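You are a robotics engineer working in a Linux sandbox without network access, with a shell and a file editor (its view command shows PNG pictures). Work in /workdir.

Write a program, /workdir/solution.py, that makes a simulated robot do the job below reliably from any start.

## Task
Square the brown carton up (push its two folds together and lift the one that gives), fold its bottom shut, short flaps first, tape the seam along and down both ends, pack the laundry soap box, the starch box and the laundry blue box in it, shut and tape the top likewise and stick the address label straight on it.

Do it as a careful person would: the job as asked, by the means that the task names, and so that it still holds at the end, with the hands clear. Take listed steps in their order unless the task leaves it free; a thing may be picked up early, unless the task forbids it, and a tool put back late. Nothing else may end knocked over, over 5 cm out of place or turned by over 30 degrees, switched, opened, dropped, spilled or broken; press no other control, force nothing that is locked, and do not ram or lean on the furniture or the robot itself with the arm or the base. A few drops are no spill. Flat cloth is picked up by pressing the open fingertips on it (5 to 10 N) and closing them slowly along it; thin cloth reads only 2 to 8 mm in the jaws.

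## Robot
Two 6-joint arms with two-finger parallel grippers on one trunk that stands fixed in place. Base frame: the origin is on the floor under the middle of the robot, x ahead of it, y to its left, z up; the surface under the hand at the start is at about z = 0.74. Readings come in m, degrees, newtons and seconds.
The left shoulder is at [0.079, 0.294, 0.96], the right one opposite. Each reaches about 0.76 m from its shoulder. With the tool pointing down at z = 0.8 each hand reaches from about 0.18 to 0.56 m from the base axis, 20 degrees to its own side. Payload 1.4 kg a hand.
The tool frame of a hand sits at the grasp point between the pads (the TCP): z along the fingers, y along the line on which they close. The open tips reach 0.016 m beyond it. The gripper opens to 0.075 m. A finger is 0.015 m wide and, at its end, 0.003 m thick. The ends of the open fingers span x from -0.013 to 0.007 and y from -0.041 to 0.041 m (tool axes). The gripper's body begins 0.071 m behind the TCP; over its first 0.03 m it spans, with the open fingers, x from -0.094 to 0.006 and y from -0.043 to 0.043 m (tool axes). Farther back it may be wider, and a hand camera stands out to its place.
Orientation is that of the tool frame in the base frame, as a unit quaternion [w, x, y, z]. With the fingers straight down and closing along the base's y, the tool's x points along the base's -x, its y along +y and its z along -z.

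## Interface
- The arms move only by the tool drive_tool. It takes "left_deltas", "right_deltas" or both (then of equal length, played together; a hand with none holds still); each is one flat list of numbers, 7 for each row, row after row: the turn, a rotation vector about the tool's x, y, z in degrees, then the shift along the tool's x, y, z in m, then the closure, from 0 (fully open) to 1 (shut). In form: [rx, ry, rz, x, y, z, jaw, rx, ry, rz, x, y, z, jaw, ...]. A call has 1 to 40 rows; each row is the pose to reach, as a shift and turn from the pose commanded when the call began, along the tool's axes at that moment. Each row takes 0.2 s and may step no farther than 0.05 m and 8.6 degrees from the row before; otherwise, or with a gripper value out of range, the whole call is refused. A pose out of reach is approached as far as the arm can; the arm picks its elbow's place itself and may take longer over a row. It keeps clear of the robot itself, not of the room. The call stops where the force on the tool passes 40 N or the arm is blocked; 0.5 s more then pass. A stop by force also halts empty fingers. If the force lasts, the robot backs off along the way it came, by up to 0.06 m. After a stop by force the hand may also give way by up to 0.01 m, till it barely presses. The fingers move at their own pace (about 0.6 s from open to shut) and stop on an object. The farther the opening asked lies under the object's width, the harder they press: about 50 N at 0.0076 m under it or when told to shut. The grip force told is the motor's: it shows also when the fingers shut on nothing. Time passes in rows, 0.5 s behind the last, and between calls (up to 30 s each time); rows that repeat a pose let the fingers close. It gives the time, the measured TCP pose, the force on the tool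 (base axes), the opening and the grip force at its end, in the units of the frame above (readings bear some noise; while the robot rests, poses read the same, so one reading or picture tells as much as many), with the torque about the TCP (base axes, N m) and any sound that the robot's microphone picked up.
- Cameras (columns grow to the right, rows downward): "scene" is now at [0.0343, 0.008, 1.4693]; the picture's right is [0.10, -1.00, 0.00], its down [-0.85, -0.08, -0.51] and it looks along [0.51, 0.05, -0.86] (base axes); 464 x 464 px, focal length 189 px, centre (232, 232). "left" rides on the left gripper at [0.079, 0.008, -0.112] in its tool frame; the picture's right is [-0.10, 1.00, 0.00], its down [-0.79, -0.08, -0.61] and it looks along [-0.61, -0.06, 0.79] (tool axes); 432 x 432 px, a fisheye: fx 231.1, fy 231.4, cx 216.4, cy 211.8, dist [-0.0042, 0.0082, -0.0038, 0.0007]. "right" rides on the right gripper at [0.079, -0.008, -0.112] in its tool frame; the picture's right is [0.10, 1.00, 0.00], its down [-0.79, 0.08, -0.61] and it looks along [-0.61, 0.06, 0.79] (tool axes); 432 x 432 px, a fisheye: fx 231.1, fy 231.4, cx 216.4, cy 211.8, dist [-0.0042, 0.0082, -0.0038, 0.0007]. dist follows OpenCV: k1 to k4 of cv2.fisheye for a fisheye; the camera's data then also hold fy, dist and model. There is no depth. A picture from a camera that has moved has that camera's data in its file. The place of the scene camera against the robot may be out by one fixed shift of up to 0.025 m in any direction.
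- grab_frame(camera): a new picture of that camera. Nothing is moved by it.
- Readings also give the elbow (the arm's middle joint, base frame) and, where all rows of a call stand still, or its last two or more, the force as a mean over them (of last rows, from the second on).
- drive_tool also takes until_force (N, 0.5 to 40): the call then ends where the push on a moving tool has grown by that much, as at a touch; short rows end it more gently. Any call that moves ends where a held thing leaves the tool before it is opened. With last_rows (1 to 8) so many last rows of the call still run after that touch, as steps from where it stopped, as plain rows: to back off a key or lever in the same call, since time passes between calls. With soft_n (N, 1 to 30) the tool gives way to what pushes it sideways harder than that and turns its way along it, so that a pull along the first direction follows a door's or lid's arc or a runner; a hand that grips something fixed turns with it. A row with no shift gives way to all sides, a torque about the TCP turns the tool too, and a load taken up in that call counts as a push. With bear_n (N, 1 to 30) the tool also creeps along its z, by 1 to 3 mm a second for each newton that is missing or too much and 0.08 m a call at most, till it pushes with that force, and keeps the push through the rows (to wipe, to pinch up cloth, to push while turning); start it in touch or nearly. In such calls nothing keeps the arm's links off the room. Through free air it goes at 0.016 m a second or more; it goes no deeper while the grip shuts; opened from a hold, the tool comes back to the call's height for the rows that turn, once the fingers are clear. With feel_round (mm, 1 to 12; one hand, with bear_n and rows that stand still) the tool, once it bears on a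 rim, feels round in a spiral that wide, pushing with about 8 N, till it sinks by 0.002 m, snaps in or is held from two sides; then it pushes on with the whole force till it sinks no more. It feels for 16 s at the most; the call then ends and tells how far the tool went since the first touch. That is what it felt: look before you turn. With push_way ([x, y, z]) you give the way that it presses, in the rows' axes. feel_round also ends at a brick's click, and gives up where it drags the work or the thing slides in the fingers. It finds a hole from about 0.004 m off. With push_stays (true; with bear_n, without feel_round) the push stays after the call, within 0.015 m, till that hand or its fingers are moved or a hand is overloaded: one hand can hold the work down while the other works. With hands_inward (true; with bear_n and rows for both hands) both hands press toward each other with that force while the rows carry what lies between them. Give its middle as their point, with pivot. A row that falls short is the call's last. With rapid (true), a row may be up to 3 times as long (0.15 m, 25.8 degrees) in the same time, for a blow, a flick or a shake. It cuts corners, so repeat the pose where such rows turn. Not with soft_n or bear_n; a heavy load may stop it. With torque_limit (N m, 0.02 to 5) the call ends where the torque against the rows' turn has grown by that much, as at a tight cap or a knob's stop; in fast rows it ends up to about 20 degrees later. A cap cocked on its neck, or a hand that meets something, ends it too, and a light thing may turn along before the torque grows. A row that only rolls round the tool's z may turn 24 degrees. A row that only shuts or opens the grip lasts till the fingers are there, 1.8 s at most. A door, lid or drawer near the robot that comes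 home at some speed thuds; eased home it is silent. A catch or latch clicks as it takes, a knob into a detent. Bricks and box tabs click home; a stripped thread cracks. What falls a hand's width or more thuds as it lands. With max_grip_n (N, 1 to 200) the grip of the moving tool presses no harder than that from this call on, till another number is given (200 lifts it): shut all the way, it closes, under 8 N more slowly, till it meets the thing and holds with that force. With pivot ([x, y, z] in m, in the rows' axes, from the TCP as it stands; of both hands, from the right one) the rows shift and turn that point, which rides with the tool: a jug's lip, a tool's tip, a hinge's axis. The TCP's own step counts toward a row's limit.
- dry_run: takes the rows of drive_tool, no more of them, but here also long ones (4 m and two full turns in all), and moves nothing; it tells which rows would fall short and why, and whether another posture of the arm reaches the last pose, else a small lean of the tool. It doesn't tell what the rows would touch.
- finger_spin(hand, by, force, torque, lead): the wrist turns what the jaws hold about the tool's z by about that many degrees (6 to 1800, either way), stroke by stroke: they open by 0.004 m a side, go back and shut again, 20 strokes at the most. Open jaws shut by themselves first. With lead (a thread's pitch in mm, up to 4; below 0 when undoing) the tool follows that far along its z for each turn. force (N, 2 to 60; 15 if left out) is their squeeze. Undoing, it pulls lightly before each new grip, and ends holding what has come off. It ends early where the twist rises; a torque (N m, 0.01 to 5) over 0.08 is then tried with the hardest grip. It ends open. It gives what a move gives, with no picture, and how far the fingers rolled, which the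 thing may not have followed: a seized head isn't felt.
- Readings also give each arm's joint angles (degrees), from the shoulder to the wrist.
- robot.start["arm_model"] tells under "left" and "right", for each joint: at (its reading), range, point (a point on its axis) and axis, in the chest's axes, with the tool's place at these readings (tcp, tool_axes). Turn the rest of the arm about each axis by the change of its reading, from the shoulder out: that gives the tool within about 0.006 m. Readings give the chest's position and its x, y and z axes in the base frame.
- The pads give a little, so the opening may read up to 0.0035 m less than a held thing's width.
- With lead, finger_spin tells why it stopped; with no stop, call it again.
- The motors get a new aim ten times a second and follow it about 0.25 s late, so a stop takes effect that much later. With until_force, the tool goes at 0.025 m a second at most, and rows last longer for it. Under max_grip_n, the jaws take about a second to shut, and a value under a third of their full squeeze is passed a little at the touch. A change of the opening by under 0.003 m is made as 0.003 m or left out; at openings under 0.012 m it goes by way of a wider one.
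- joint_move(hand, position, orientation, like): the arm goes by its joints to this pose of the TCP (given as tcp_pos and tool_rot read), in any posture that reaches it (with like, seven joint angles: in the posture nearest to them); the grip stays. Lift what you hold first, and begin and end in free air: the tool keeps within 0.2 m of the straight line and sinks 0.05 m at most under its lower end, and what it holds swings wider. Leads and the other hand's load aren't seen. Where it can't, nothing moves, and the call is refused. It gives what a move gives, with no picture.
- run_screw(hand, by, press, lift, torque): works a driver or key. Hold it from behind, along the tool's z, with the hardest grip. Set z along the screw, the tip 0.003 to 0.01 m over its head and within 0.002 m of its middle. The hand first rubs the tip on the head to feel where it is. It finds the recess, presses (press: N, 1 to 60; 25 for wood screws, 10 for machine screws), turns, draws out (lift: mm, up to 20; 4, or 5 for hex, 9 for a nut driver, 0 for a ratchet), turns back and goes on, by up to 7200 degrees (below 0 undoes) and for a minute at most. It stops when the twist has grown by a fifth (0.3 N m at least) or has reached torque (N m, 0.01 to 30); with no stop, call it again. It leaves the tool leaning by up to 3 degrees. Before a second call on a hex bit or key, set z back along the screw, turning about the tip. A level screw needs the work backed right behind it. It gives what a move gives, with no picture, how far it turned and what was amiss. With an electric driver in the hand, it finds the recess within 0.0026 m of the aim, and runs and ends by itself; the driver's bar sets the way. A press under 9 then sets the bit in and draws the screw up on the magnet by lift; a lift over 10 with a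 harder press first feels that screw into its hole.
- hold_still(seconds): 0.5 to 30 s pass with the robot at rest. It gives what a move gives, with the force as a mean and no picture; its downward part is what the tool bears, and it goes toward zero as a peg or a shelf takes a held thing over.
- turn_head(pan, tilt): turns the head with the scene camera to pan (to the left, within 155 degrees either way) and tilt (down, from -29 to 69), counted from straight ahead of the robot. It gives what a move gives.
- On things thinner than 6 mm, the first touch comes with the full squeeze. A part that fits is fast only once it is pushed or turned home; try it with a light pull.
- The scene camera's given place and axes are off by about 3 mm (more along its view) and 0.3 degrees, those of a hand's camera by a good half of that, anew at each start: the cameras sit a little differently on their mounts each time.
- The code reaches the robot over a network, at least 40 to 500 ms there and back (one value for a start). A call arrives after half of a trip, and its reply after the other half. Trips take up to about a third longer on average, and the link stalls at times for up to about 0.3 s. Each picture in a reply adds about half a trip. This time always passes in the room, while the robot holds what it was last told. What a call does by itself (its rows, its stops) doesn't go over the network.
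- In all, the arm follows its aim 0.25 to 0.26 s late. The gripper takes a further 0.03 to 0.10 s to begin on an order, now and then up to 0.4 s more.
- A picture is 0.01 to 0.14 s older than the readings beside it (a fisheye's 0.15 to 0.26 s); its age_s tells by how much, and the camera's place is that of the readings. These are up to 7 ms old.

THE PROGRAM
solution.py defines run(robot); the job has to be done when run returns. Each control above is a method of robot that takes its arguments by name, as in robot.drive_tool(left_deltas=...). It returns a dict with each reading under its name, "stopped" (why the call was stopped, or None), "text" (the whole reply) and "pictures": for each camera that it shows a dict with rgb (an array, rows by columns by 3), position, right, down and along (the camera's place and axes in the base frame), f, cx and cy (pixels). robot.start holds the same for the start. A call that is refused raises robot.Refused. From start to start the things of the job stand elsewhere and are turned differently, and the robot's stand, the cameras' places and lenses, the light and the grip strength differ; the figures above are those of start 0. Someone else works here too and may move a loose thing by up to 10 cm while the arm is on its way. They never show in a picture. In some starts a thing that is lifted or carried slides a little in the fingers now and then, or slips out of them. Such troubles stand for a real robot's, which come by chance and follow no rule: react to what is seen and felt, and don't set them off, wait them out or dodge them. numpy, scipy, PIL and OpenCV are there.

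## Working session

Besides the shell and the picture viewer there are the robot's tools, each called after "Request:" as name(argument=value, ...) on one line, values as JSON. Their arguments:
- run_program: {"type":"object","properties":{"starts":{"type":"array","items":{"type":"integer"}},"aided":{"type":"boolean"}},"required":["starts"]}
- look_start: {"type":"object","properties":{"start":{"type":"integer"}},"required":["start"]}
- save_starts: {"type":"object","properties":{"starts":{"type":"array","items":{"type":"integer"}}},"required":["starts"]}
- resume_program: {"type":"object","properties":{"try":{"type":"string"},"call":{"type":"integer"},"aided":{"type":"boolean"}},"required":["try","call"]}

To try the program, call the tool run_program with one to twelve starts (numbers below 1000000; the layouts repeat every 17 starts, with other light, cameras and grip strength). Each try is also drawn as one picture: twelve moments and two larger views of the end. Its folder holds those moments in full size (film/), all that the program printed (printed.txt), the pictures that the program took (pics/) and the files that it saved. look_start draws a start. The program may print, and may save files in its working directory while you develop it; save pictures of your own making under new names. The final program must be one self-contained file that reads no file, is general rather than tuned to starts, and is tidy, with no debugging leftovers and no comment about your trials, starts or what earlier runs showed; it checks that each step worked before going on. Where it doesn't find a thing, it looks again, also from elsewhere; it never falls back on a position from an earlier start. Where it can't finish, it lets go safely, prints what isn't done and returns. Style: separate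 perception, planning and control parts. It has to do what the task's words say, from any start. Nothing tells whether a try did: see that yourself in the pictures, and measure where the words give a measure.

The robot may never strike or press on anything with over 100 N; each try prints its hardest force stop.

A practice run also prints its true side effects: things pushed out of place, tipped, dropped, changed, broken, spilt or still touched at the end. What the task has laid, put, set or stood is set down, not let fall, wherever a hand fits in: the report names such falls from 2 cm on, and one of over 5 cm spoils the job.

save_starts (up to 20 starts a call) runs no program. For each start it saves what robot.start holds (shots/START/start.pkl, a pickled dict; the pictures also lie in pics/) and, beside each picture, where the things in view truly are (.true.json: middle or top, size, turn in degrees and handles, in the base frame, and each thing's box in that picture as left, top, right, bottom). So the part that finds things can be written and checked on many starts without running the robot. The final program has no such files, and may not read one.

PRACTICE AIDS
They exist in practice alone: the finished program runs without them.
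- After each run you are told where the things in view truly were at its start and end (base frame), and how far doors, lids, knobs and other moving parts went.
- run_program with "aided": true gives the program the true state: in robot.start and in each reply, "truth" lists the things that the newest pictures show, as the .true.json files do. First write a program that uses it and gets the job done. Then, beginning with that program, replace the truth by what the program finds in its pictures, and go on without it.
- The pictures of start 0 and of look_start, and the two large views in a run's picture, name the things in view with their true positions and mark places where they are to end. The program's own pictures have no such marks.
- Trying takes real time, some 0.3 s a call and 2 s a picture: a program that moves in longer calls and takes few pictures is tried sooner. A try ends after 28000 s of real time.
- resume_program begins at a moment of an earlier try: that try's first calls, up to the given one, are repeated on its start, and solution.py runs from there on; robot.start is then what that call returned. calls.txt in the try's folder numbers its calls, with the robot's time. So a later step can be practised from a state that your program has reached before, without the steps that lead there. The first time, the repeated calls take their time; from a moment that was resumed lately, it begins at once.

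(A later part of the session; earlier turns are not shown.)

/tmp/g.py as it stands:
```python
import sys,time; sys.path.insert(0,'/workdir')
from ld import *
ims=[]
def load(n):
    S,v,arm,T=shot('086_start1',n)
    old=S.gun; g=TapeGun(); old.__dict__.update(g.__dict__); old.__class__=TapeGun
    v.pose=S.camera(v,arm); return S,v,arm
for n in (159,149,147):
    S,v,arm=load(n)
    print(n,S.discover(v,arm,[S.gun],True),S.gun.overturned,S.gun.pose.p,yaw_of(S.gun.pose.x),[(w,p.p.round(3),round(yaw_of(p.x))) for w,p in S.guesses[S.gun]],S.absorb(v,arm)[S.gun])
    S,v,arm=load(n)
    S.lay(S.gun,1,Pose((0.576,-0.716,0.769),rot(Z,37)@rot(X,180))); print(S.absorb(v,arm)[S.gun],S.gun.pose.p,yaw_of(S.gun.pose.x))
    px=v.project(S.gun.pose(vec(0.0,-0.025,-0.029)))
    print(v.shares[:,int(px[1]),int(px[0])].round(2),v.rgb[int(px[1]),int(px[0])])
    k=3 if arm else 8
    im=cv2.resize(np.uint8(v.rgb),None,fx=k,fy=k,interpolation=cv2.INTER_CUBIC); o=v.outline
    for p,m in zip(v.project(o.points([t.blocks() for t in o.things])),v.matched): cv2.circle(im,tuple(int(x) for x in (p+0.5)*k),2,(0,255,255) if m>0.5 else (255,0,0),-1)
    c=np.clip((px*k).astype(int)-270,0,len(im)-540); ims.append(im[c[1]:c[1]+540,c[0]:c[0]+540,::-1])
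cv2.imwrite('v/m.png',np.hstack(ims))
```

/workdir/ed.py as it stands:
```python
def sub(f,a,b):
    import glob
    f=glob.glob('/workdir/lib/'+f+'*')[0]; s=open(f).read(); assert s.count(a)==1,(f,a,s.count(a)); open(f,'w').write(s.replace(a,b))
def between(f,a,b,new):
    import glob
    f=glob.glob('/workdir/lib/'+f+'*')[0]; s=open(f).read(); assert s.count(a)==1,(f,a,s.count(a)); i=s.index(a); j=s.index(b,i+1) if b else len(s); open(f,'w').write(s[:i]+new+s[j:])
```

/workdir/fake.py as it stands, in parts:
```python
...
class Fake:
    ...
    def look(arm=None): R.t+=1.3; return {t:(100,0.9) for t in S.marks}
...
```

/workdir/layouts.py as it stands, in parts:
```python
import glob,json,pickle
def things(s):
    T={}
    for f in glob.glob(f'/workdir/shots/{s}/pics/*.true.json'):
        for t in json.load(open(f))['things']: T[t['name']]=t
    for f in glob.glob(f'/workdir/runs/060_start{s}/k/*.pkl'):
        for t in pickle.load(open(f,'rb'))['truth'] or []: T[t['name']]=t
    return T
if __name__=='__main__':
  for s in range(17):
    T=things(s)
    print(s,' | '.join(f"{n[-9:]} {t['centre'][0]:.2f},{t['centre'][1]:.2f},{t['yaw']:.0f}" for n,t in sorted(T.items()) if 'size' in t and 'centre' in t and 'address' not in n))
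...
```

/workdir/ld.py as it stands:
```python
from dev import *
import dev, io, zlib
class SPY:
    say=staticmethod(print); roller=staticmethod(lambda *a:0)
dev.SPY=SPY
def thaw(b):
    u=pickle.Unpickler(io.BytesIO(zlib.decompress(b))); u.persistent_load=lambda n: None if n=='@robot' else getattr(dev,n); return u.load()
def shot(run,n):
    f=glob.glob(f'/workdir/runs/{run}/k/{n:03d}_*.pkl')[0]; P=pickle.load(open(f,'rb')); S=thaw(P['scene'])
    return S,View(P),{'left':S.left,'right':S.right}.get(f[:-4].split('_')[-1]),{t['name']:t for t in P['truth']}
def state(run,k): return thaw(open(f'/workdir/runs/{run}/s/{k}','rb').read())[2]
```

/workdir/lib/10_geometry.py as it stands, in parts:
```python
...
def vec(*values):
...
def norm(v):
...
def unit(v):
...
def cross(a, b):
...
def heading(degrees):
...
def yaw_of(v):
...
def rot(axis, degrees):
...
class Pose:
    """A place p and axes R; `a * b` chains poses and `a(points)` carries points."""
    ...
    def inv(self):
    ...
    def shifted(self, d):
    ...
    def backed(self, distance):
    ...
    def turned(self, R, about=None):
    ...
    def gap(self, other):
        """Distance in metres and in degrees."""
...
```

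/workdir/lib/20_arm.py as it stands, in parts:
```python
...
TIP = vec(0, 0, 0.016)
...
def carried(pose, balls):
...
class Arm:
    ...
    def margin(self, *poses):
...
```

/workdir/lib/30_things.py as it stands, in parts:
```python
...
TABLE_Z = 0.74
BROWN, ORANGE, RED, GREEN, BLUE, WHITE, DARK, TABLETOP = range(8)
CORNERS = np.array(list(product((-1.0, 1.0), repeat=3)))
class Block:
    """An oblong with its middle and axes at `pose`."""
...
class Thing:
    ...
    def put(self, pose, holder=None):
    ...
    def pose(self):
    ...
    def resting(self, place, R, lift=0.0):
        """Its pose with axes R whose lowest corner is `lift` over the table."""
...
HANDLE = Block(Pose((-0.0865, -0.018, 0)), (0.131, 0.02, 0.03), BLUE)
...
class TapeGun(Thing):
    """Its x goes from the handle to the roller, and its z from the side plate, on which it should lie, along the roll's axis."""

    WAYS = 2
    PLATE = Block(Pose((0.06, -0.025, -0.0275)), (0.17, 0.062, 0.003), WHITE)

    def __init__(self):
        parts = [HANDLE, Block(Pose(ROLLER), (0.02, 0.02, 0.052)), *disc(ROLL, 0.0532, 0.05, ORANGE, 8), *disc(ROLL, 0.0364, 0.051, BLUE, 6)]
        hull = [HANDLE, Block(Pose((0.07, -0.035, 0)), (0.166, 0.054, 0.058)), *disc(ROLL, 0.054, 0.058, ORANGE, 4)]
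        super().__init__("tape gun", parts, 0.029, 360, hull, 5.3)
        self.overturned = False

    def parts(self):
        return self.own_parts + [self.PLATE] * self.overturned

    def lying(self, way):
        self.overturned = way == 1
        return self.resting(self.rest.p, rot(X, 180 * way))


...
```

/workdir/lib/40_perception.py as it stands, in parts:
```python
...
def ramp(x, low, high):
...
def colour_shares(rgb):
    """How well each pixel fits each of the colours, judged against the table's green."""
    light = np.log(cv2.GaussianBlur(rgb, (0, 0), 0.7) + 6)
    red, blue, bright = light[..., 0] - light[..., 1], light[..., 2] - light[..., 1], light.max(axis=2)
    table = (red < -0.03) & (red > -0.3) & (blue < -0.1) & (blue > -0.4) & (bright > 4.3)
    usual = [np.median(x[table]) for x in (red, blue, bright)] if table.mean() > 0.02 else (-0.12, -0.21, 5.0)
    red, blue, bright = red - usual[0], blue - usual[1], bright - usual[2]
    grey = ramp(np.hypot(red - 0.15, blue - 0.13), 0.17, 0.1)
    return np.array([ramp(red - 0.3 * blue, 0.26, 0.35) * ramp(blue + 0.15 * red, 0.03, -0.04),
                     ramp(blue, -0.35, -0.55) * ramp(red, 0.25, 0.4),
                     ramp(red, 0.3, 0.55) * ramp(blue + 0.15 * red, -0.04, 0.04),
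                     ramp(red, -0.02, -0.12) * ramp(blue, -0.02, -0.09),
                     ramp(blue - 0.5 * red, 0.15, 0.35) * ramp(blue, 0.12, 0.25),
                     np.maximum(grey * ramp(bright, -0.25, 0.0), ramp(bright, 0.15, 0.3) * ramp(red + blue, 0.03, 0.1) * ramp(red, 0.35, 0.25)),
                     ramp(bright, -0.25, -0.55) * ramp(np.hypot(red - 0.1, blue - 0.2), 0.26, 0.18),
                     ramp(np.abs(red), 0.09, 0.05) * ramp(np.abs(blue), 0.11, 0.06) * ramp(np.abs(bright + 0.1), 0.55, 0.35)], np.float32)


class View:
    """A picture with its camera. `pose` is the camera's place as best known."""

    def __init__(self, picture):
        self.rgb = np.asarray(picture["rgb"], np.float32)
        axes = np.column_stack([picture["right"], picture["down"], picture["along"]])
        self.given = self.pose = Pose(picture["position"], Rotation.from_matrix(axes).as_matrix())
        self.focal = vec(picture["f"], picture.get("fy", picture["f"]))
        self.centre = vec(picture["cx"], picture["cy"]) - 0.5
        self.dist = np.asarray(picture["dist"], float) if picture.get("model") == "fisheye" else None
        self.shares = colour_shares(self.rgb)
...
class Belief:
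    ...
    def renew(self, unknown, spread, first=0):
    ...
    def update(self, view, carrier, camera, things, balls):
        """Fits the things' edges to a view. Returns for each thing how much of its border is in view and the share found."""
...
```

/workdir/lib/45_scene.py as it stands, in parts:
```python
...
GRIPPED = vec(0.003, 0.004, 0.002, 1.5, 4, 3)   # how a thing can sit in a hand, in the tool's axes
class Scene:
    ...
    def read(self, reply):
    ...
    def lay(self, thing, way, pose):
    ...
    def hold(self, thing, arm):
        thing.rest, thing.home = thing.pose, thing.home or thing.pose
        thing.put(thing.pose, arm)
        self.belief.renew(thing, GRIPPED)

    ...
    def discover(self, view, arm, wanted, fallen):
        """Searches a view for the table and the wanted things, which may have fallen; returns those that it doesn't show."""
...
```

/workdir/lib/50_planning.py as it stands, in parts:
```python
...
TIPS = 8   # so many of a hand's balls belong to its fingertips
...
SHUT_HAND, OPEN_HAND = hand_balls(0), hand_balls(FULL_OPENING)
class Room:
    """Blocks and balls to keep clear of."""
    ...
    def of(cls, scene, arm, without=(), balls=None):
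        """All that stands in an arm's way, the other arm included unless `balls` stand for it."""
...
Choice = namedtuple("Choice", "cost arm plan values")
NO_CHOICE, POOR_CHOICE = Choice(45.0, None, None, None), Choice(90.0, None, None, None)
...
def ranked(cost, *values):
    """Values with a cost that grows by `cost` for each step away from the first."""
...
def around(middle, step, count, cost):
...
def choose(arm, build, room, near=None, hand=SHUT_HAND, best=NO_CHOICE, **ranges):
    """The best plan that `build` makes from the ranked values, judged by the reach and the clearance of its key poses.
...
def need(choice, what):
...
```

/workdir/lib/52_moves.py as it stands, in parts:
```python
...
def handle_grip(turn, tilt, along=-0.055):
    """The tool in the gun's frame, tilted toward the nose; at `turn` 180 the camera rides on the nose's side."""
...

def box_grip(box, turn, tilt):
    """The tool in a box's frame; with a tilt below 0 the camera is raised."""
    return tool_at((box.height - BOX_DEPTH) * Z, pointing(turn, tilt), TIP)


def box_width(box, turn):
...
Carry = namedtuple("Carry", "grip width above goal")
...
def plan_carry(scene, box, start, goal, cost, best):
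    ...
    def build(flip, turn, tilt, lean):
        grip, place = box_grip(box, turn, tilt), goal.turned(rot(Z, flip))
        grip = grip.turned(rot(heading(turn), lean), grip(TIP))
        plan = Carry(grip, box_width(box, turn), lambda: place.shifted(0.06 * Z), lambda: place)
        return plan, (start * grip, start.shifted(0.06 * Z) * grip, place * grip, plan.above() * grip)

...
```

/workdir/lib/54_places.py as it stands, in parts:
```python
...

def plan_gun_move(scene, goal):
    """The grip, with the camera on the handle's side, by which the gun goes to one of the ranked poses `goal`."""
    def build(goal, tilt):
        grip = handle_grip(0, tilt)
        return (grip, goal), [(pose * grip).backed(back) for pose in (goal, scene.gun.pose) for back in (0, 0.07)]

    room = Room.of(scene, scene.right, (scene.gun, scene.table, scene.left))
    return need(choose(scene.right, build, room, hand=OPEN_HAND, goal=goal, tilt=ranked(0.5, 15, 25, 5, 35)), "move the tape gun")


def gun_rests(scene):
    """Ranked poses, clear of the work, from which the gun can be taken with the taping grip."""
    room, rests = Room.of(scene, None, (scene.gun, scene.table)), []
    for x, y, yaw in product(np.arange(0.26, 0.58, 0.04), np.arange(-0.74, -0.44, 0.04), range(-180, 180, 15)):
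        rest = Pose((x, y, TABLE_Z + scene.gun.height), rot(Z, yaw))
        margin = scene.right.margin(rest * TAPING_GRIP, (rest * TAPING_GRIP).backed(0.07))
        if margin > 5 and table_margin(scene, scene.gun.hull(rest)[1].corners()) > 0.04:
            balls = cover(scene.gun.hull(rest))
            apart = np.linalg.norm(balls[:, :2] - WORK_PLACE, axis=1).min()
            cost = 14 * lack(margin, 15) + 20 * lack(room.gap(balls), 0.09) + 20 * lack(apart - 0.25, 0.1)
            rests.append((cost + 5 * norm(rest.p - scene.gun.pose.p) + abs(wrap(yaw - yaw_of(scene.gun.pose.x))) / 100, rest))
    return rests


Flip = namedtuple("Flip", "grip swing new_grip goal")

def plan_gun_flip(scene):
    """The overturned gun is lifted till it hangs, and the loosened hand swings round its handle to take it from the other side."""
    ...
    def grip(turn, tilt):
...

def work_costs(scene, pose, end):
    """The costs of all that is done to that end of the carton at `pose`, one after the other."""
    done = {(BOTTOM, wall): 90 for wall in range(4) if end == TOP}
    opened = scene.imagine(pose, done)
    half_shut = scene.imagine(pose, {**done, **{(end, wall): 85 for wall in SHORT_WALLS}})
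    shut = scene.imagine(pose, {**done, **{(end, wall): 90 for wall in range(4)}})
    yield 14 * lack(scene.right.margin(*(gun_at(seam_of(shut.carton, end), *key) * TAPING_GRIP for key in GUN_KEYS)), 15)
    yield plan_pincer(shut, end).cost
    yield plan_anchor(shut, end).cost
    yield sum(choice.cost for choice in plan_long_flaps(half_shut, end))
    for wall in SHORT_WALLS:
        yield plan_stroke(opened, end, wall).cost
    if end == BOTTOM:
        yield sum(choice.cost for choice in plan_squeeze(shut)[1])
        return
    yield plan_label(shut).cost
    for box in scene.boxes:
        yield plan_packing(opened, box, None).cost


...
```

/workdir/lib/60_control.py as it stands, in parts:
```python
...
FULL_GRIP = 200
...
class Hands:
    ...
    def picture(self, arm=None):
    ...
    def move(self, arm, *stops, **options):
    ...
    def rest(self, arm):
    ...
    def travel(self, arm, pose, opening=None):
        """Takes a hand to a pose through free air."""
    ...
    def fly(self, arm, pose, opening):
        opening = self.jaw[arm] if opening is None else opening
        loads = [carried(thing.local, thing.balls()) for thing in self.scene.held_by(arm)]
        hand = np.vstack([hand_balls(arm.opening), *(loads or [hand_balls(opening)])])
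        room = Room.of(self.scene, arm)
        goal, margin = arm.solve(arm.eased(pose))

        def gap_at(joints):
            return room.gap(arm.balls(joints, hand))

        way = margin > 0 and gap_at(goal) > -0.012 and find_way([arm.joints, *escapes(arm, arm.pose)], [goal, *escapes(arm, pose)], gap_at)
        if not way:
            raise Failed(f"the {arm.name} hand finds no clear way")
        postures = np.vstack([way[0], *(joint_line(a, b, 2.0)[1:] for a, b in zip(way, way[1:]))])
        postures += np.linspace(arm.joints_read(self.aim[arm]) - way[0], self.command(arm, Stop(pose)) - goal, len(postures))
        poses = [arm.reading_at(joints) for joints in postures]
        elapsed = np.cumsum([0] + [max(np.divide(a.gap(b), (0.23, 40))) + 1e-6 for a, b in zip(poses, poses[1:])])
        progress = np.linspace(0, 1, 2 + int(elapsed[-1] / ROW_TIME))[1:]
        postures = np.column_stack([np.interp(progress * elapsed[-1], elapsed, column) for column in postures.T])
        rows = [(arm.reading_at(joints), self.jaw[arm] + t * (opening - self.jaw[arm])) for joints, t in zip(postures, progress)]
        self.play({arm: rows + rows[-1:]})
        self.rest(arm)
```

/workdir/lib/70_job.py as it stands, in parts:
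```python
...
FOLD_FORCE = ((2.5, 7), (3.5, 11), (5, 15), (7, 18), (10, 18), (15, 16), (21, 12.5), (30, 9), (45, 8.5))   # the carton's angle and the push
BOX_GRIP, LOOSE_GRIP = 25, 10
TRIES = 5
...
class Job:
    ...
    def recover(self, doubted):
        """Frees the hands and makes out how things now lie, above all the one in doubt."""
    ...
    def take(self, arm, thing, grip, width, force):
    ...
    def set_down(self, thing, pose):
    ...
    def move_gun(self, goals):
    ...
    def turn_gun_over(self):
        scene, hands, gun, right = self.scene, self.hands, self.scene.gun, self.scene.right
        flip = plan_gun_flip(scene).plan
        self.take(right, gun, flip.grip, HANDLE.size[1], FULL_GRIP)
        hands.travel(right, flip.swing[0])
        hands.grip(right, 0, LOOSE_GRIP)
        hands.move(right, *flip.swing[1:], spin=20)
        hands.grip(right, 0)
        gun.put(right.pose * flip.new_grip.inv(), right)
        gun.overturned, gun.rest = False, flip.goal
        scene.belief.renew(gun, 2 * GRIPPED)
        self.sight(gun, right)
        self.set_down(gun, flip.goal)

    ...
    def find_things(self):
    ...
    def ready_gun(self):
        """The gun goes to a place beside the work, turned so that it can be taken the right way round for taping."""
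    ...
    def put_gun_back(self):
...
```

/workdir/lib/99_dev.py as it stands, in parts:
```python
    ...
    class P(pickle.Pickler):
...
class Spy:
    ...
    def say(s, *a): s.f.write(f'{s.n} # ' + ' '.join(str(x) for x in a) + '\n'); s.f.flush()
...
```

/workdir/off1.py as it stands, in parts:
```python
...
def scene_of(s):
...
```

View /workdir/v/m.png

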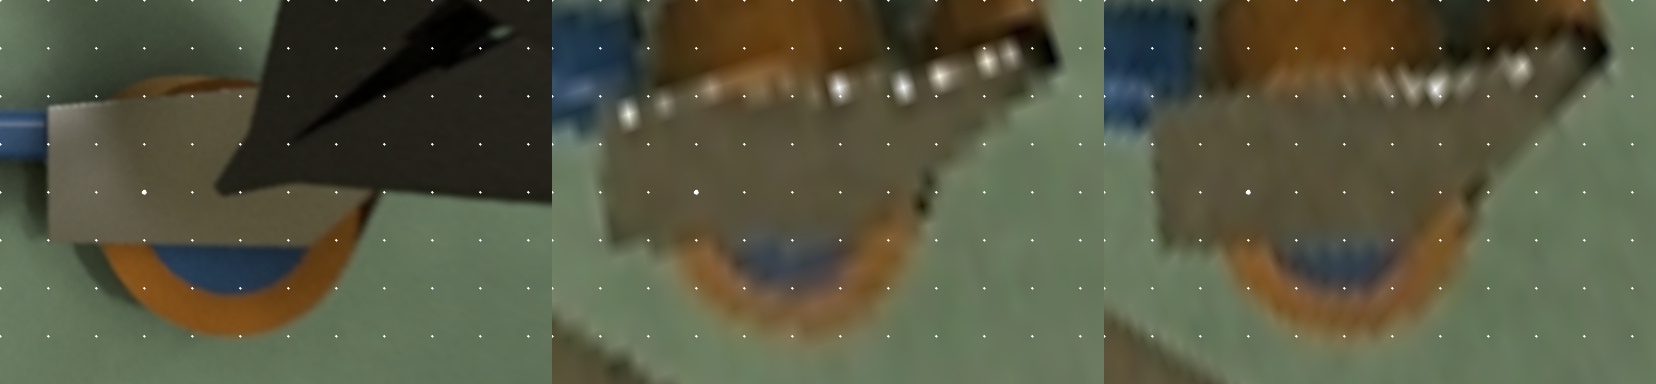

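```bash
cd /workdir && cat > e_.py <<'E'
from ed import *
sub('30','DARK, TABLETOP = range(8)','DARK, TABLETOP, OTHER = range(9)')
sub('30','''    PLATE = Block(Pose((0.06, -0.025, -0.0275)), (0.17, 0.062, 0.003), WHITE)
''','''    PLATE = [Block(Pose((0.015, -0.009, -0.0275)), (0.11, 0.062, 0.003), OTHER),
             Block(Pose((0.087, -0.026, -0.0275), rot(Z, -32)), (0.085, 0.034, 0.003), OTHER)]
''')
sub('30','[self.PLATE] * self.overturned','self.PLATE * self.overturned')
sub('30','return self.resting(self.rest.p, rot(X, 180 * way))','return Pose((*self.rest.p[:2], TABLE_Z + self.height - 0.002 * way), rot(Y, -4 * way) @ rot(X, 180 * way))')
between('40','    return np.array([ramp(red - 0.3','\n\nclass View','''    shares = [ramp(red - 0.3 * blue, 0.26, 0.35) * ramp(blue + 0.15 * red, 0.03, -0.04),
              ramp(blue, -0.35, -0.55) * ramp(red, 0.25, 0.4),
              ramp(red, 0.3, 0.55) * ramp(blue + 0.15 * red, -0.04, 0.04),
              ramp(red, -0.02, -0.12) * ramp(blue, -0.02, -0.09),
              ramp(blue - 0.5 * red, 0.15, 0.35) * ramp(blue, 0.12, 0.25),
              np.maximum(grey * ramp(bright, -0.25, 0.0), ramp(bright, 0.15, 0.3) * ramp(red + blue, 0.03, 0.1) * ramp(red, 0.35, 0.25)),
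              ramp(bright, -0.25, -0.55) * ramp(np.hypot(red - 0.1, blue - 0.2), 0.26, 0.18),
              ramp(np.abs(red), 0.09, 0.05) * ramp(np.abs(blue), 0.11, 0.06) * ramp(np.abs(bright + 0.1), 0.55, 0.35)]
    return np.array([*shares, ramp(red, 0.06, 0.12) * (1 - np.maximum(shares[ORANGE], shares[BLUE]))], np.float32)
''')
sub('30','TABLETOP, OTHER =','TABLETOP, STEEL =')
import glob; f=glob.glob('/workdir/lib/30*')[0]; s=open(f).read().replace('OTHER','STEEL'); open(f,'w').write(s)
E
python3 e_.py; sed -i 's/rot(Z,37)@rot(X,180)/rot(Z,37)@rot(Y,-4)@rot(X,180)/; s/0.716,0.769/0.716,0.767/' /tmp/g.py; OMP_NUM_THREADS=1 python3 /tmp/g.py
cat > /tmp/g3.py <<'E'
exec(open('/tmp/g.py').read().split('for n in')[0])
import glob
for d in sorted(glob.glob('runs/089*'))+['runs/086_start0','runs/086_start4']:
    run=d[5:]; log=open(d+'/log.txt').read()
    for n in [int(l.split()[0]) for l in log.split('\n') if ' look scene' in l][::5]:
        S,v,arm,T=shot(run,n); old=S.gun; 
        if old.holder: continue
        p=old.pose; g=TapeGun(); old.__dict__.update(g.__dict__); old.__class__=TapeGun
        r=S.discover(v,arm,[S.gun],True); print(run,n,len(r),[(w,int(1000*norm(q.p-p.p))) for w,q in S.guesses[S.gun]],end=' | ')
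    print()
E
OMP_NUM_THREADS=1 python3 /tmp/g3.py 2>&1 | tail
```

```text
159 [] True [ 0.571 -0.722  0.767] 35.766882920363706 [(1, array([ 0.583, -0.721,  0.767]), 30)] (141, 0.7222831791197134)
(142, 0.7217314548335203) [ 0.57  -0.721  0.767] 35.76135568368124
[0. 0. 0. 0. 0. 0. 0. 0. 1.] [80. 75. 54.]
149 [] True [ 0.572 -0.719  0.767] 36.7918647559332 [(1, array([ 0.579, -0.714,  0.767]), 40)] (54, 0.5866694292328063)
(54, 0.6152560593815599) [ 0.572 -0.72   0.767] 36.0740894040301
[0. 0. 0. 0. 0. 0. 0. 0. 1.] [87. 79. 58.]
147 [] True [ 0.579 -0.719  0.767] 36.90300320066696 [(1, array([ 0.589, -0.717,  0.767]), 40)] (53, 0.6073945880305359)
(53, 0.6304717927760822) [ 0.578 -0.719  0.767] 36.96068136798081
[0. 0. 0. 0. 0. 0. 0. 0. 1.] [86. 80. 56.]
089_start12 4 0 [(0, 0), (1, 17)] | 089_start12 215 0 [(0, 3), (1, 26)] | 
089_start13 4 0 [(0, 0), (1, 30)] | 089_start13 232 0 [(0, 3), (1, 27)] | 
089_start14 4 0 [(0, 0), (1, 20)] | 089_start14 231 0 [(1, 34), (0, 5)] | 089_start14 289 0 [(1, 34), (0, 6)] | 
089_start15 4 0 [(0, 0), (1, 28)] | 089_start15 253 0 [(0, 3), (1, 34)] | 
086_start0 4 0 [(0, 0), (1, 26)] | 086_start0 63 0 [(0, 7), (1, 35)] | 086_start0 90 0 [(0, 3), (1, 28)] | 
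086_start4 4 1 [(1, 323), (0, 0)] | 086_start4 65 0 [(0, 1), (1, 28)] | 086_start4 261 1 [(1, 320), (0, 5)] | 086_start4 527 0 [(0, 5), (1, 26)] | 
```

View /workdir/v/m.png

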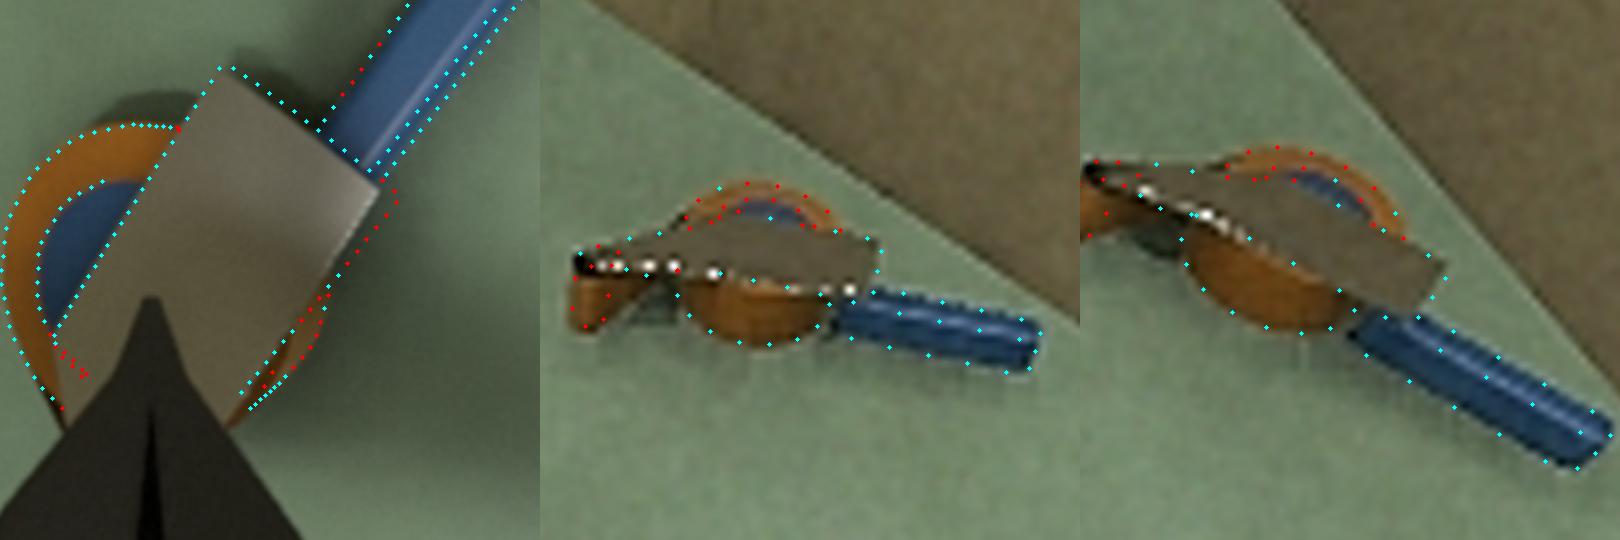

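```bash
cd /workdir && cat > e_.py <<'E'
from ed import *
sub('40','ramp(red, 0.06, 0.12) * (1 - np.maximum(shares[ORANGE], shares[BLUE]))','0.75 * ramp(red, 0.06, 0.12) * (1 - np.max([0.6 * shares[BROWN], shares[ORANGE], shares[BLUE]], axis=0))')
sub('30','Block(Pose((0.015, -0.009, -0.0275)), (0.11, 0.062, 0.003), STEEL)','Block(Pose((0.015, -0.008, -0.0275)), (0.11, 0.06, 0.003), STEEL)')
E
python3 e_.py; OMP_NUM_THREADS=1 python3 /tmp/g.py | grep -v "^\["; OMP_NUM_THREADS=1 python3 /tmp/g3.py 2>&1 | tail -4
cat > exp/x30.py <<'E'

def experiment(job):
    """overturn the gun by the flip's reverse, then recover"""
    scene, hands, gun, right = job.scene, job.hands, job.scene.gun, job.scene.right
    def truth(tag):
        hands.look(right); t = SPY.truth['blue tape gun']; SPY.say(tag, t['centre'], t['yaw'], t['tilt'], 'bel', gun.pose.p, round(yaw_of(gun.pose.x)), round(np.degrees(np.arccos(gun.pose.z[2]))), 'pitch', round(np.degrees(np.arcsin(gun.pose.x[2]))))
    job.find_things()
    home = gun.pose
    job.ready_gun()
    # pretend that it is overturned: mirrored frames
    F = Pose((0, 2 * HANDLE.pose.p[1], 0), rot(X, 180))
    real = gun.pose; gun.put(real * F); flip = plan_gun_flip(scene).plan; gun.put(real)
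    job.take(right, gun, F * flip.grip, HANDLE.size[1], FULL_GRIP); truth('lifted')
    hands.travel(right, flip.swing[0]); truth('hanging')
    hands.grip(right, 0, LOOSE_GRIP); truth('loose')
    hands.move(right, *flip.swing[1:], spin=20)
    hands.grip(right, 0)
    gun.put(right.pose * (F * flip.new_grip).inv(), right); gun.overturned = True; scene.belief.renew(gun, 2 * GRIPPED); truth('swung')
    goal = flip.goal * F; goal = goal.turned(rot(goal.y, 4))
    job.set_down(gun, goal); truth('down')
    gun.found = False; gun.overturned = False
    job.recover(gun); truth('recovered')
    job.put_gun_back(); truth('back')
E
cat > /tmp/f.py <<'E'
import sys,time; sys.path.insert(0,'/workdir')
from off1 import *
for s in (0,3,7):
    S=scene_of(s)
    for x,y,yaw in ((0.57,-0.72,36),(0.45,-0.55,0),(0.45,-0.55,90),(0.45,-0.55,180),(0.45,-0.55,-90),(0.35,-0.5,-135)):
        S.lay(S.gun,1,Pose((x,y,0.767),rot(Z,yaw)@rot(Y,-4)@rot(X,180))); t=time.time()
        try: c=plan_gun_flip(S); f=c.plan; print(s,x,y,yaw,round(c.cost),'tilt',round(np.degrees(np.arccos(-(S.gun.pose*f.grip).z[2]))),'swing',f.swing[0].p.round(2),round(yaw_of(f.swing[0].y)),'goal',f.goal.p[:2].round(2),round(yaw_of(f.goal.x)),round(time.time()-t))
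        except Failed as e: print(s,x,y,yaw,e)
E
OMP_NUM_THREADS=1 python3 /tmp/f.py
```

```text
159 [] True [ 0.57  -0.721  0.767] 35.92077650977484 [(1, array([ 0.583, -0.721,  0.767]), 30)] (142, 0.7462718142544981)
(142, 0.7425567872994505) [ 0.57  -0.721  0.767] 35.86255908180019
149 [] True [ 0.572 -0.72   0.767] 36.36384545972091 [(1, array([ 0.579, -0.714,  0.767]), 40)] (54, 0.6380618707373564)
(54, 0.6405111701736145) [ 0.571 -0.72   0.767] 35.93868590653577
147 [] True [ 0.579 -0.718  0.767] 36.95827838251345 [(1, array([ 0.589, -0.717,  0.767]), 40)] (53, 0.6454758949507555)
(53, 0.6563378408981452) [ 0.578 -0.719  0.767] 36.99232689280996
089_start14 4 0 [(0, 0)] | 089_start14 231 0 [(0, 5), (1, 34)] | 089_start14 289 0 [(0, 6), (1, 29)] | 
089_start15 4 0 [(0, 0)] | 089_start15 253 0 [(0, 3), (1, 33)] | 
086_start0 4 0 [(0, 0)] | 086_start0 63 0 [(0, 7)] | 086_start0 90 0 [(0, 3), (1, 28)] | 
086_start4 4 1 [(1, 323), (0, 0)] | 086_start4 65 0 [(0, 1), (1, 25)] | 086_start4 261 1 [(1, 307), (0, 5)] | 086_start4 527 0 [(0, 5), (1, 26)] | 
0 0.57 -0.72 36 no hand can turn the tape gun over
0 0.45 -0.55 0 no hand can turn the tape gun over
0 0.45 -0.55 90 no hand can turn the tape gun over
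0 0.45 -0.55 180 no hand can turn the tape gun over
0 0.45 -0.55 -90 no hand can turn the tape gun over
0 0.35 -0.5 -135 no hand can turn the tape gun over
3 0.57 -0.72 36 no hand can turn the tape gun over
3 0.45 -0.55 0 no hand can turn the tape gun over
3 0.45 -0.55 90 no hand can turn the tape gun over
3 0.45 -0.55 180 no hand can turn the tape gun over
3 0.45 -0.55 -90 no hand can turn the tape gun over
3 0.35 -0.5 -135 no hand can turn the tape gun over
7 0.57 -0.72 36 no hand can turn the tape gun over
7 0.45 -0.55 0 no hand can turn the tape gun over
7 0.45 -0.55 90 no hand can turn the tape gun over
7 0.45 -0.55 180 no hand can turn the tape gun over
7 0.45 -0.55 -90 no hand can turn the tape gun over
7 0.35 -0.5 -135 no hand can turn the tape gun over
```

```bash
cd /workdir && sed -n '/^def hand_balls/,/^$/p;/^JOINT_LOW/p' lib/20_arm.py; grep -n "def pointing" -A4 lib/10_geometry.py; cat > /tmp/f2.py <<'E'
import sys,time; sys.path.insert(0,'/workdir')
from off1 import *
S=scene_of(0); R=S.right; table=Room([S.table])
for turn in (0,180):
    print('turn',turn)
    for tilt in (25,30,35,40,45,50):
        g=handle_grip(turn,tilt,-0.09); P=lambda yaw:Pose((0.42,-0.55,0.769),rot(Z,yaw))*g
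        print(' table',tilt,'gap',round(1000*table.gap(carried(P(0),OPEN_HAND[TIPS:]))),[round(R.margin(P(y),P(y).backed(0.07))) for y in range(-180,180,30)])
    for x,y in ((0.3,-0.5),(0.42,-0.55),(0.5,-0.55)):
      for lo,hi in ((125,35),(110,35),(100,35),(100,25)):
        print(' swing',x,y,lo,hi,[round(R.margin(*[Pose((x,y,0.915),rot(Z,yaw)@rot(Y,90))*handle_grip(turn,t,-0.09) for t in np.linspace(lo,hi,4)])) for yaw in range(-180,180,30)])
E
OMP_NUM_THREADS=1 python3 /tmp/f2.py
```

```text
JOINT_LOW = vec(-148, -88, 2, -88, 2, -118)
def hand_balls(opening):
    """Balls (x, y, z, radius in tool axes) that cover a hand, from the fingertips up."""
    balls = []
    for z, back, thickness in ((0.0145, -0.007, 0.003), (0.002, -0.018, 0.006), (-0.011, -0.03, 0.009), (-0.024, -0.043, 0.013),
                               (-0.037, -0.057, 0.017), (-0.049, -0.076, 0.021), (-0.061, -0.094, 0.024)):
        for x in np.linspace(0.008 - thickness / 2, back + thickness / 2, 2 + int(-back / 0.024)):
            balls += [(x, side * (opening + thickness) / 2, z, thickness / 2 + 0.001) for side in (-1, 1)]
    balls += [(x, y, -0.083, 0.014) for x in np.linspace(-0.082, -0.006, 4) for y in np.linspace(-0.032, 0.032, 4)]
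    balls += [(-0.078, 0, -0.1, 0.018)] + [(-0.042, 0, z, 0.031) for z in np.linspace(-0.11, -0.19, 4)]
    balls += [(x, 0, -0.12, 0.010) for x in (0.0, 0.02, 0.04, 0.06)] + [(0.086, 0, -0.121, 0.024)]
    return np.array(balls)

130:def pointing(azimuth, tilt, roll=0.0):
131-    """Tool axes with the fingers `tilt` off straight down toward `azimuth`; at roll 0 the camera rides on the near side."""
132-    return rot(heading(azimuth + 90), -tilt) @ frame(-Z, heading(azimuth + 180 + roll))
133-
134-
turn 0
 table 25 gap 30 [-66, -18, 11, 46, 45, 43, 58, 34, 4, -52, -90, -94]
 table 30 gap 29 [-88, -24, 8, 43, 40, 36, 53, 31, -3, -70, -112, -118]
 table 35 gap 29 [-110, -41, 4, 40, 34, 29, 49, 28, -16, -88, -134, -141]
 table 40 gap 28 [-130, -58, 0, 37, 29, 23, 45, 24, -19, -106, -155, -163]
 table 45 gap 27 [-150, -74, -5, 34, 24, 17, 42, 20, -30, -123, -175, -184]
 table 50 gap 26 [-169, -90, -9, 30, 20, 11, 39, 16, -42, -140, -195, -204]
 swing 0.3 -0.5 125 35 [-36, -14, -14, -36, -59, -59, -53, -25, -8, -25, -46, -58]
 swing 0.3 -0.5 110 35 [-28, -3, -14, -36, -59, -59, -53, -25, -1, -14, -41, -56]
 swing 0.3 -0.5 100 35 [-24, 2, -14, -36, -59, -59, -53, -25, 3, -8, -38, -55]
 swing 0.3 -0.5 100 25 [-24, 2, -21, -43, -65, -64, -63, -33, -2, -8, -39, -56]
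 swing 0.42 -0.55 125 35 [-54, -40, -29, -75, -125, -143, -127, -78, -28, -57, -73, -72]
 swing 0.42 -0.55 110 35 [-38, -25, -29, -75, -125, -143, -127, -78, -24, -32, -38, -60]
 swing 0.42 -0.55 100 35 [-29, -12, -29, -75, -125, -143, -127, -78, -22, -27, -36, -60]
 swing 0.42 -0.55 100 25 [-35, -12, -39, -81, -131, -149, -133, -84, -26, -27, -41, -60]
 swing 0.5 -0.55 125 35 [-119, -87, -42, -126, -184, -208, -198, -153, -71, -112, -133, -135]
 swing 0.5 -0.55 110 35 [-77, -59, -39, -126, -184, -208, -198, -153, -70, -85, -91, -88]
 swing 0.5 -0.55 100 35 [-45, -40, -37, -126, -184, -208, -198, -153, -70, -66, -61, -60]
 swing 0.5 -0.55 100 25 [-45, -40, -40, -132, -190, -215, -205, -159, -75, -66, -61, -60]
turn 180
 table 25 gap 21 [-134, -58, 19, 19, -24, -50, -5, 30, -16, -107, -159, -168]
 table 30 gap 18 [-153, -74, 15, 21, -24, -50, -5, 32, -27, -124, -179, -189]
 table 35 gap 16 [-172, -90, 10, 22, -24, -50, -4, 34, -39, -140, -198, -209]
 table 40 gap 14 [-189, -105, 4, 24, -24, -51, -4, 34, -51, -156, -216, -227]
 table 45 gap 10 [-206, -120, -3, 25, -25, -51, -5, 32, -63, -171, -233, -244]
 table 50 gap 4 [-221, -134, -14, 27, -26, -52, -6, 29, -75, -186, -248, -260]
 swing 0.3 -0.5 125 35 [-27, -11, -22, -42, -55, -61, -51, -32, -6, -25, -42, -42]
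 swing 0.3 -0.5 110 35 [-13, -3, -22, -42, -55, -61, -51, -32, -1, -12, -20, -20]
 swing 0.3 -0.5 100 35 [-4, 2, -22, -42, -55, -61, -51, -32, -1, -4, -8, -8]
 swing 0.3 -0.5 100 25 [-4, 2, -31, -51, -69, -74, -64, -42, -9, -4, -8, -8]
 swing 0.42 -0.55 125 35 [-92, -40, -39, -63, -100, -115, -106, -72, -29, -81, -114, -118]
 swing 0.42 -0.55 110 35 [-65, -29, -39, -63, -100, -115, -106, -72, -29, -61, -85, -87]
 swing 0.42 -0.55 100 35 [-43, -26, -39, -63, -100, -115, -106, -72, -29, -45, -61, -61]
 swing 0.42 -0.55 100 25 [-43, -26, -51, -74, -115, -131, -120, -82, -37, -45, -61, -61]
 swing 0.5 -0.55 125 35 [-162, -111, -45, -115, -158, -178, -173, -141, -78, -134, -174, -183]
 swing 0.5 -0.55 110 35 [-131, -91, -45, -115, -158, -178, -173, -141, -78, -115, -144, -150]
 swing 0.5 -0.55 100 35 [-107, -76, -45, -115, -158, -178, -173, -141, -78, -100, -120, -122]
 swing 0.5 -0.55 100 25 [-107, -76, -51, -127, -174, -195, -188, -153, -84, -100, -120, -122]
```

```bash
cd /workdir && cat > e_.py <<'E'
from ed import *
between('54','def plan_gun_move(','def gun_rests','''def plan_gun_move(scene, goal):
    """The grip, if possible with the camera on the handle's side, by which the gun goes to one of the ranked poses `goal`."""
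    def build(goal, tilt, turn):
        grip = handle_grip(turn + 180, 180 - tilt) if scene.gun.overturned else handle_grip(turn, tilt)
        return (grip, goal), [(pose * grip).backed(back) for pose in (scene.gun.pose, goal) for back in (0, 0.07)]

    room = Room.of(scene, scene.right, (scene.gun, scene.table, scene.left))
    choice = choose(scene.right, build, room, hand=OPEN_HAND, goal=goal, tilt=ranked(0.5, 15, 25, 5, 35, -5, 45, -15), turn=ranked(6.0, 0, 180))
    return need(choice, "move the tape gun")


''')
between('54','Flip = namedtuple','def work_costs(','''Flip = namedtuple("Flip", "start grip high new_grip goal")


def plan_gun_flip(scene):
    """The overturned gun is taken at `start` and lifted high, where it swings down in the loosened fingers; then it is laid on its plate."""
    gun, right = scene.gun, scene.right
    room, table, rests = Room.of(scene, right, (gun, scene.table, scene.left)), Room([scene.table]), gun_rests(scene)

    def lifting(grip, start, inward):
        tool = start * grip
        high = Pose(vec(*(tool.p + inward * unit(right.mount - tool.p))[:2], TABLE_Z + 0.265), rot(start.y, 12) @ tool.R)
        return (start, grip, high), [tool, tool.backed(0.07), high]

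    def laying(grip, goal):
        return (grip, goal), [(goal * grip).backed(back) for back in (0, 0.07)]

    starts, flips = [(0, gun.pose)] + [(cost + 12, rest * Pose(R=rot(Y, -4) @ rot(X, 180))) for cost, rest in rests], []
    for turn in (0, 180):
        up = choose(right, partial(lifting, handle_grip(turn, 135, -0.09)), room, table, OPEN_HAND, start=starts, inward=ranked(1.0, 0, 0.05, 0.1))
        down = choose(right, partial(laying, handle_grip(turn, 45, -0.09)), room, table, OPEN_HAND, goal=rests)
        if up.plan and down.plan:
            flips.append(Choice(up.cost + down.cost, right, Flip(*up.plan, *down.plan), None))
    return need(min(flips, key=lambda flip: flip.cost, default=NO_CHOICE), "turn the tape gun over")


''')
sub('70','''        self.take(right, gun, flip.grip, HANDLE.size[1], FULL_GRIP)
        hands.travel(right, flip.swing[0])
        hands.grip(right, 0, LOOSE_GRIP)
        hands.move(right, *flip.swing[1:], spin=20)
        hands.grip(right, 0)
''','''        if flip.start.gap(gun.pose)[0] > 0.001:
            self.move_gun([(0, flip.start)])
        self.take(right, gun, flip.grip, HANDLE.size[1], FULL_GRIP)
        hands.travel(right, flip.high)
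        for force in (*LOOSENING, FULL_GRIP):
            hands.grip(right, 0, force)
''')
sub('70','BOX_GRIP, LOOSE_GRIP = 25, 10','BOX_GRIP, LOOSENING = 25, (36, 27, 20, 14, 10)')
E
python3 e_.py; sed -i "s/'swing',f.swing\[0\].p.round(2),round(yaw_of(f.swing\[0\].y))/'start',f.start.p[:2].round(2),round(yaw_of(f.start.x)),'high',f.high.p.round(2),round(np.degrees(np.arccos(-f.high.z[2]))),'cam',round(f.high.x[2],1),'move',round(plan_gun_move(S,[(0,f.start)]).cost)/; s/(0,3,7)/(0,7)/" /tmp/f.py; OMP_NUM_THREADS=1 python3 /tmp/f.py
```

```text
0 0.57 -0.72 36 no hand can move the tape gun
0 0.45 -0.55 0 1 tilt 49 start [ 0.45 -0.55] 0 high [ 0.36 -0.53  1.  ] 61 cam -0.9 move 0 goal [ 0.38 -0.62] 15 0
0 0.45 -0.55 90 14 tilt 49 start [ 0.34 -0.58] 15 high [ 0.25 -0.59  1.  ] 61 cam 0.9 move 8 goal [ 0.46 -0.58] 30 0
0 0.45 -0.55 180 16 tilt 49 start [ 0.34 -0.58] 15 high [ 0.25 -0.59  1.  ] 61 cam 0.9 move 16 goal [ 0.46 -0.58] 30 0
0 0.45 -0.55 -90 15 tilt 49 start [ 0.34 -0.58] 15 high [ 0.25 -0.59  1.  ] 61 cam 0.9 move 0 goal [ 0.5  -0.62] -105 0
0 0.35 -0.5 -135 16 tilt 49 start [ 0.34 -0.58] 15 high [ 0.25 -0.59  1.  ] 61 cam 0.9 move 1 goal [ 0.5  -0.62] -105 0
7 0.57 -0.72 36 no hand can move the tape gun
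7 0.45 -0.55 0 1 tilt 49 start [ 0.45 -0.55] 0 high [ 0.36 -0.53  1.  ] 61 cam -0.9 move 0 goal [ 0.34 -0.58] 15 0
7 0.45 -0.55 90 15 tilt 49 start [ 0.38 -0.62] 15 high [ 0.29 -0.63  1.  ] 61 cam -0.9 move 10 goal [ 0.34 -0.58] 15 0
7 0.45 -0.55 180 16 tilt 49 start [ 0.3 -0.7] 0 high [ 0.21 -0.68  1.  ] 61 cam 0.9 move 19 goal [ 0.46 -0.66] -105 0
7 0.45 -0.55 -90 15 tilt 49 start [ 0.3 -0.7] 0 high [ 0.21 -0.68  1.  ] 61 cam 0.9 move 0 goal [ 0.46 -0.66] -105 0
7 0.35 -0.5 -135 16 tilt 49 start [ 0.3 -0.7] 0 high [ 0.21 -0.68  1.  ] 61 cam 0.9 move 1 goal [ 0.46 -0.66] -105 0
```

```bash
cd /workdir && cat > e_.py <<'E'
from ed import *
sub('54','''    def build(goal, tilt, turn):
        grip = handle_grip(turn + 180, 180 - tilt) if scene.gun.overturned else handle_grip(turn, tilt)
        return (grip, goal), [(pose * grip).backed(back) for pose in (scene.gun.pose, goal) for back in (0, 0.07)]
''','''    def build(goal, tilt, turn, lean):
        grip = handle_grip(turn + 180, 180 - tilt) if scene.gun.overturned else handle_grip(turn, tilt)
        return (leaning(grip, lean), goal), [pose.backed(back) for pose in (scene.gun.pose * leaning(grip, lean), goal * grip) for back in (0, 0.07)]
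''')
sub('54','''    choice = choose(scene.right, build, room, hand=OPEN_HAND, goal=goal, tilt=ranked(0.5, 15, 25, 5, 35, -5, 45, -15), turn=ranked(6.0, 0, 180))
    return need(choice, "move the tape gun")''','''    return need(choose(scene.right, build, room, hand=OPEN_HAND, goal=sorted(goal, key=lambda item: item[0])[:40], turn=ranked(6.0, 0, 180),
                       tilt=ranked(0.5, 15, 25, 5, 35, -5, 45, -15), lean=around(0, 14, 2, 8.0)), "move the tape gun")''')
sub('54','''            rests.append((cost + 5''','''            cost += 20 * max(0, norm(rest.p[:2] - scene.right.mount[:2]) - 0.42)
            rests.append((cost + 5''')
sub('52','''def box_grip(''','''def leaning(grip, lean):
    """A grip for where there is no other, with one finger higher; the thing tips to lie flat between the pads as they close."""
    return grip.turned(rot(cross(grip.y, Z), lean), grip(0.008 * Z))


def box_grip(''')
sub('52','''        grip = grip.turned(rot(heading(turn), lean), grip(TIP))
        plan = Carry(grip, box_width(box, turn), lambda: place.shifted(0.06 * Z), lambda: place)
        return plan, (start * grip, start.shifted(0.06 * Z) * grip, place * grip, plan.above() * grip)''','''        plan = Carry(leaning(grip, lean), box_width(box, turn), lambda: place.shifted(0.06 * Z), lambda: place)
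        return plan, (start * plan.grip, start.shifted(0.06 * Z) * plan.grip, place * grip, plan.above() * grip)''')
sub('45','''        thing.put(thing.pose, arm)
''','''        tipping = np.degrees(np.arcsin(arm.pose.y[2]))
        thing.put(thing.pose.turned(rot(cross(arm.pose.y, Z), tipping * (abs(tipping) > 8)), arm.pose.p), arm)
''')
sub('60','''(0.23, 40))) + 1e-6''','''(0.16 if loads else 0.23, 40))) + 1e-6''')
E
python3 e_.py; grep -n "def rot\b\|def rot(" -A3 lib/10_geometry.py; grep -n "def turned" -A4 lib/10_geometry.py; OMP_NUM_THREADS=1 python3 /tmp/f.py | head -4
cat > exp/x30.py <<'E'

def experiment(job):
    """overturn the gun by the flip's reverse, then recover"""
    scene, hands, gun, right = job.scene, job.hands, job.scene.gun, job.scene.right
    def truth(tag):
        hands.look(right); t = SPY.truth['blue tape gun']; SPY.say(tag, t['centre'], t['yaw'], t['tilt'], 'bel', gun.pose.p, round(yaw_of(gun.pose.x)), round(np.degrees(np.arccos(gun.pose.z[2]))), 'pitch', round(np.degrees(np.arcsin(gun.pose.x[2]))))
    job.find_things()
    job.ready_gun()
    F = Pose((0, 2 * HANDLE.pose.p[1], 0), rot(X, 180))
    real = gun.pose; gun.put(real * F); flip = plan_gun_flip(scene).plan; gun.put(real)
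    SPY.say('start', flip.start.gap(real * F))
    job.take(right, gun, F * flip.grip, HANDLE.size[1], FULL_GRIP); truth('lifted')
    hands.travel(right, flip.high); truth('high')
    for force in (*LOOSENING, FULL_GRIP):
        hands.grip(right, 0, force); SPY.job = gun.holder; hands.picture(right); t = SPY.seen.get('blue tape gun'); SPY.say(force, t and (t['centre'], t['tilt']))
    gun.put(right.pose * (F * flip.new_grip).inv(), right); gun.overturned = True; scene.belief.renew(gun, 2 * GRIPPED); truth('swung')
    goal = flip.goal * F; goal = goal.turned(rot(goal.y, 4))
    job.set_down(gun, goal); truth('down')
    gun.found = False; gun.overturned = False
    job.recover(gun); truth('recovered')
    job.put_gun_back(); truth('back')
E
EXP=exp/x30.py ./mk.py 30 1
```

```text
76:def rot(axis, degrees):
77-    return from_rotvec(axis * (degrees / norm(axis)))
78-
79-
113:    def turned(self, R, about=None):
114-        about = self.p if about is None else about
115-        return Pose(about + R @ (self.p - about), R @ self.R)
116-
117-    def toward(self, other, t):
0 0.57 -0.72 36 15 tilt 49 start [ 0.34 -0.58] 15 high [ 0.25 -0.59  1.  ] 61 cam 0.9 move 16 goal [ 0.34 -0.58] 15 0
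0 0.45 -0.55 0 1 tilt 49 start [ 0.45 -0.55] 0 high [ 0.36 -0.53  1.  ] 61 cam -0.9 move 0 goal [ 0.34 -0.58] 15 0
0 0.45 -0.55 90 15 tilt 49 start [ 0.34 -0.58] 15 high [ 0.25 -0.59  1.  ] 61 cam 0.9 move 8 goal [ 0.34 -0.58] 15 0
0 0.45 -0.55 180 16 tilt 49 start [ 0.34 -0.58] 15 high [ 0.25 -0.59  1.  ] 61 cam 0.9 move 16 goal [ 0.34 -0.58] 15 0
```

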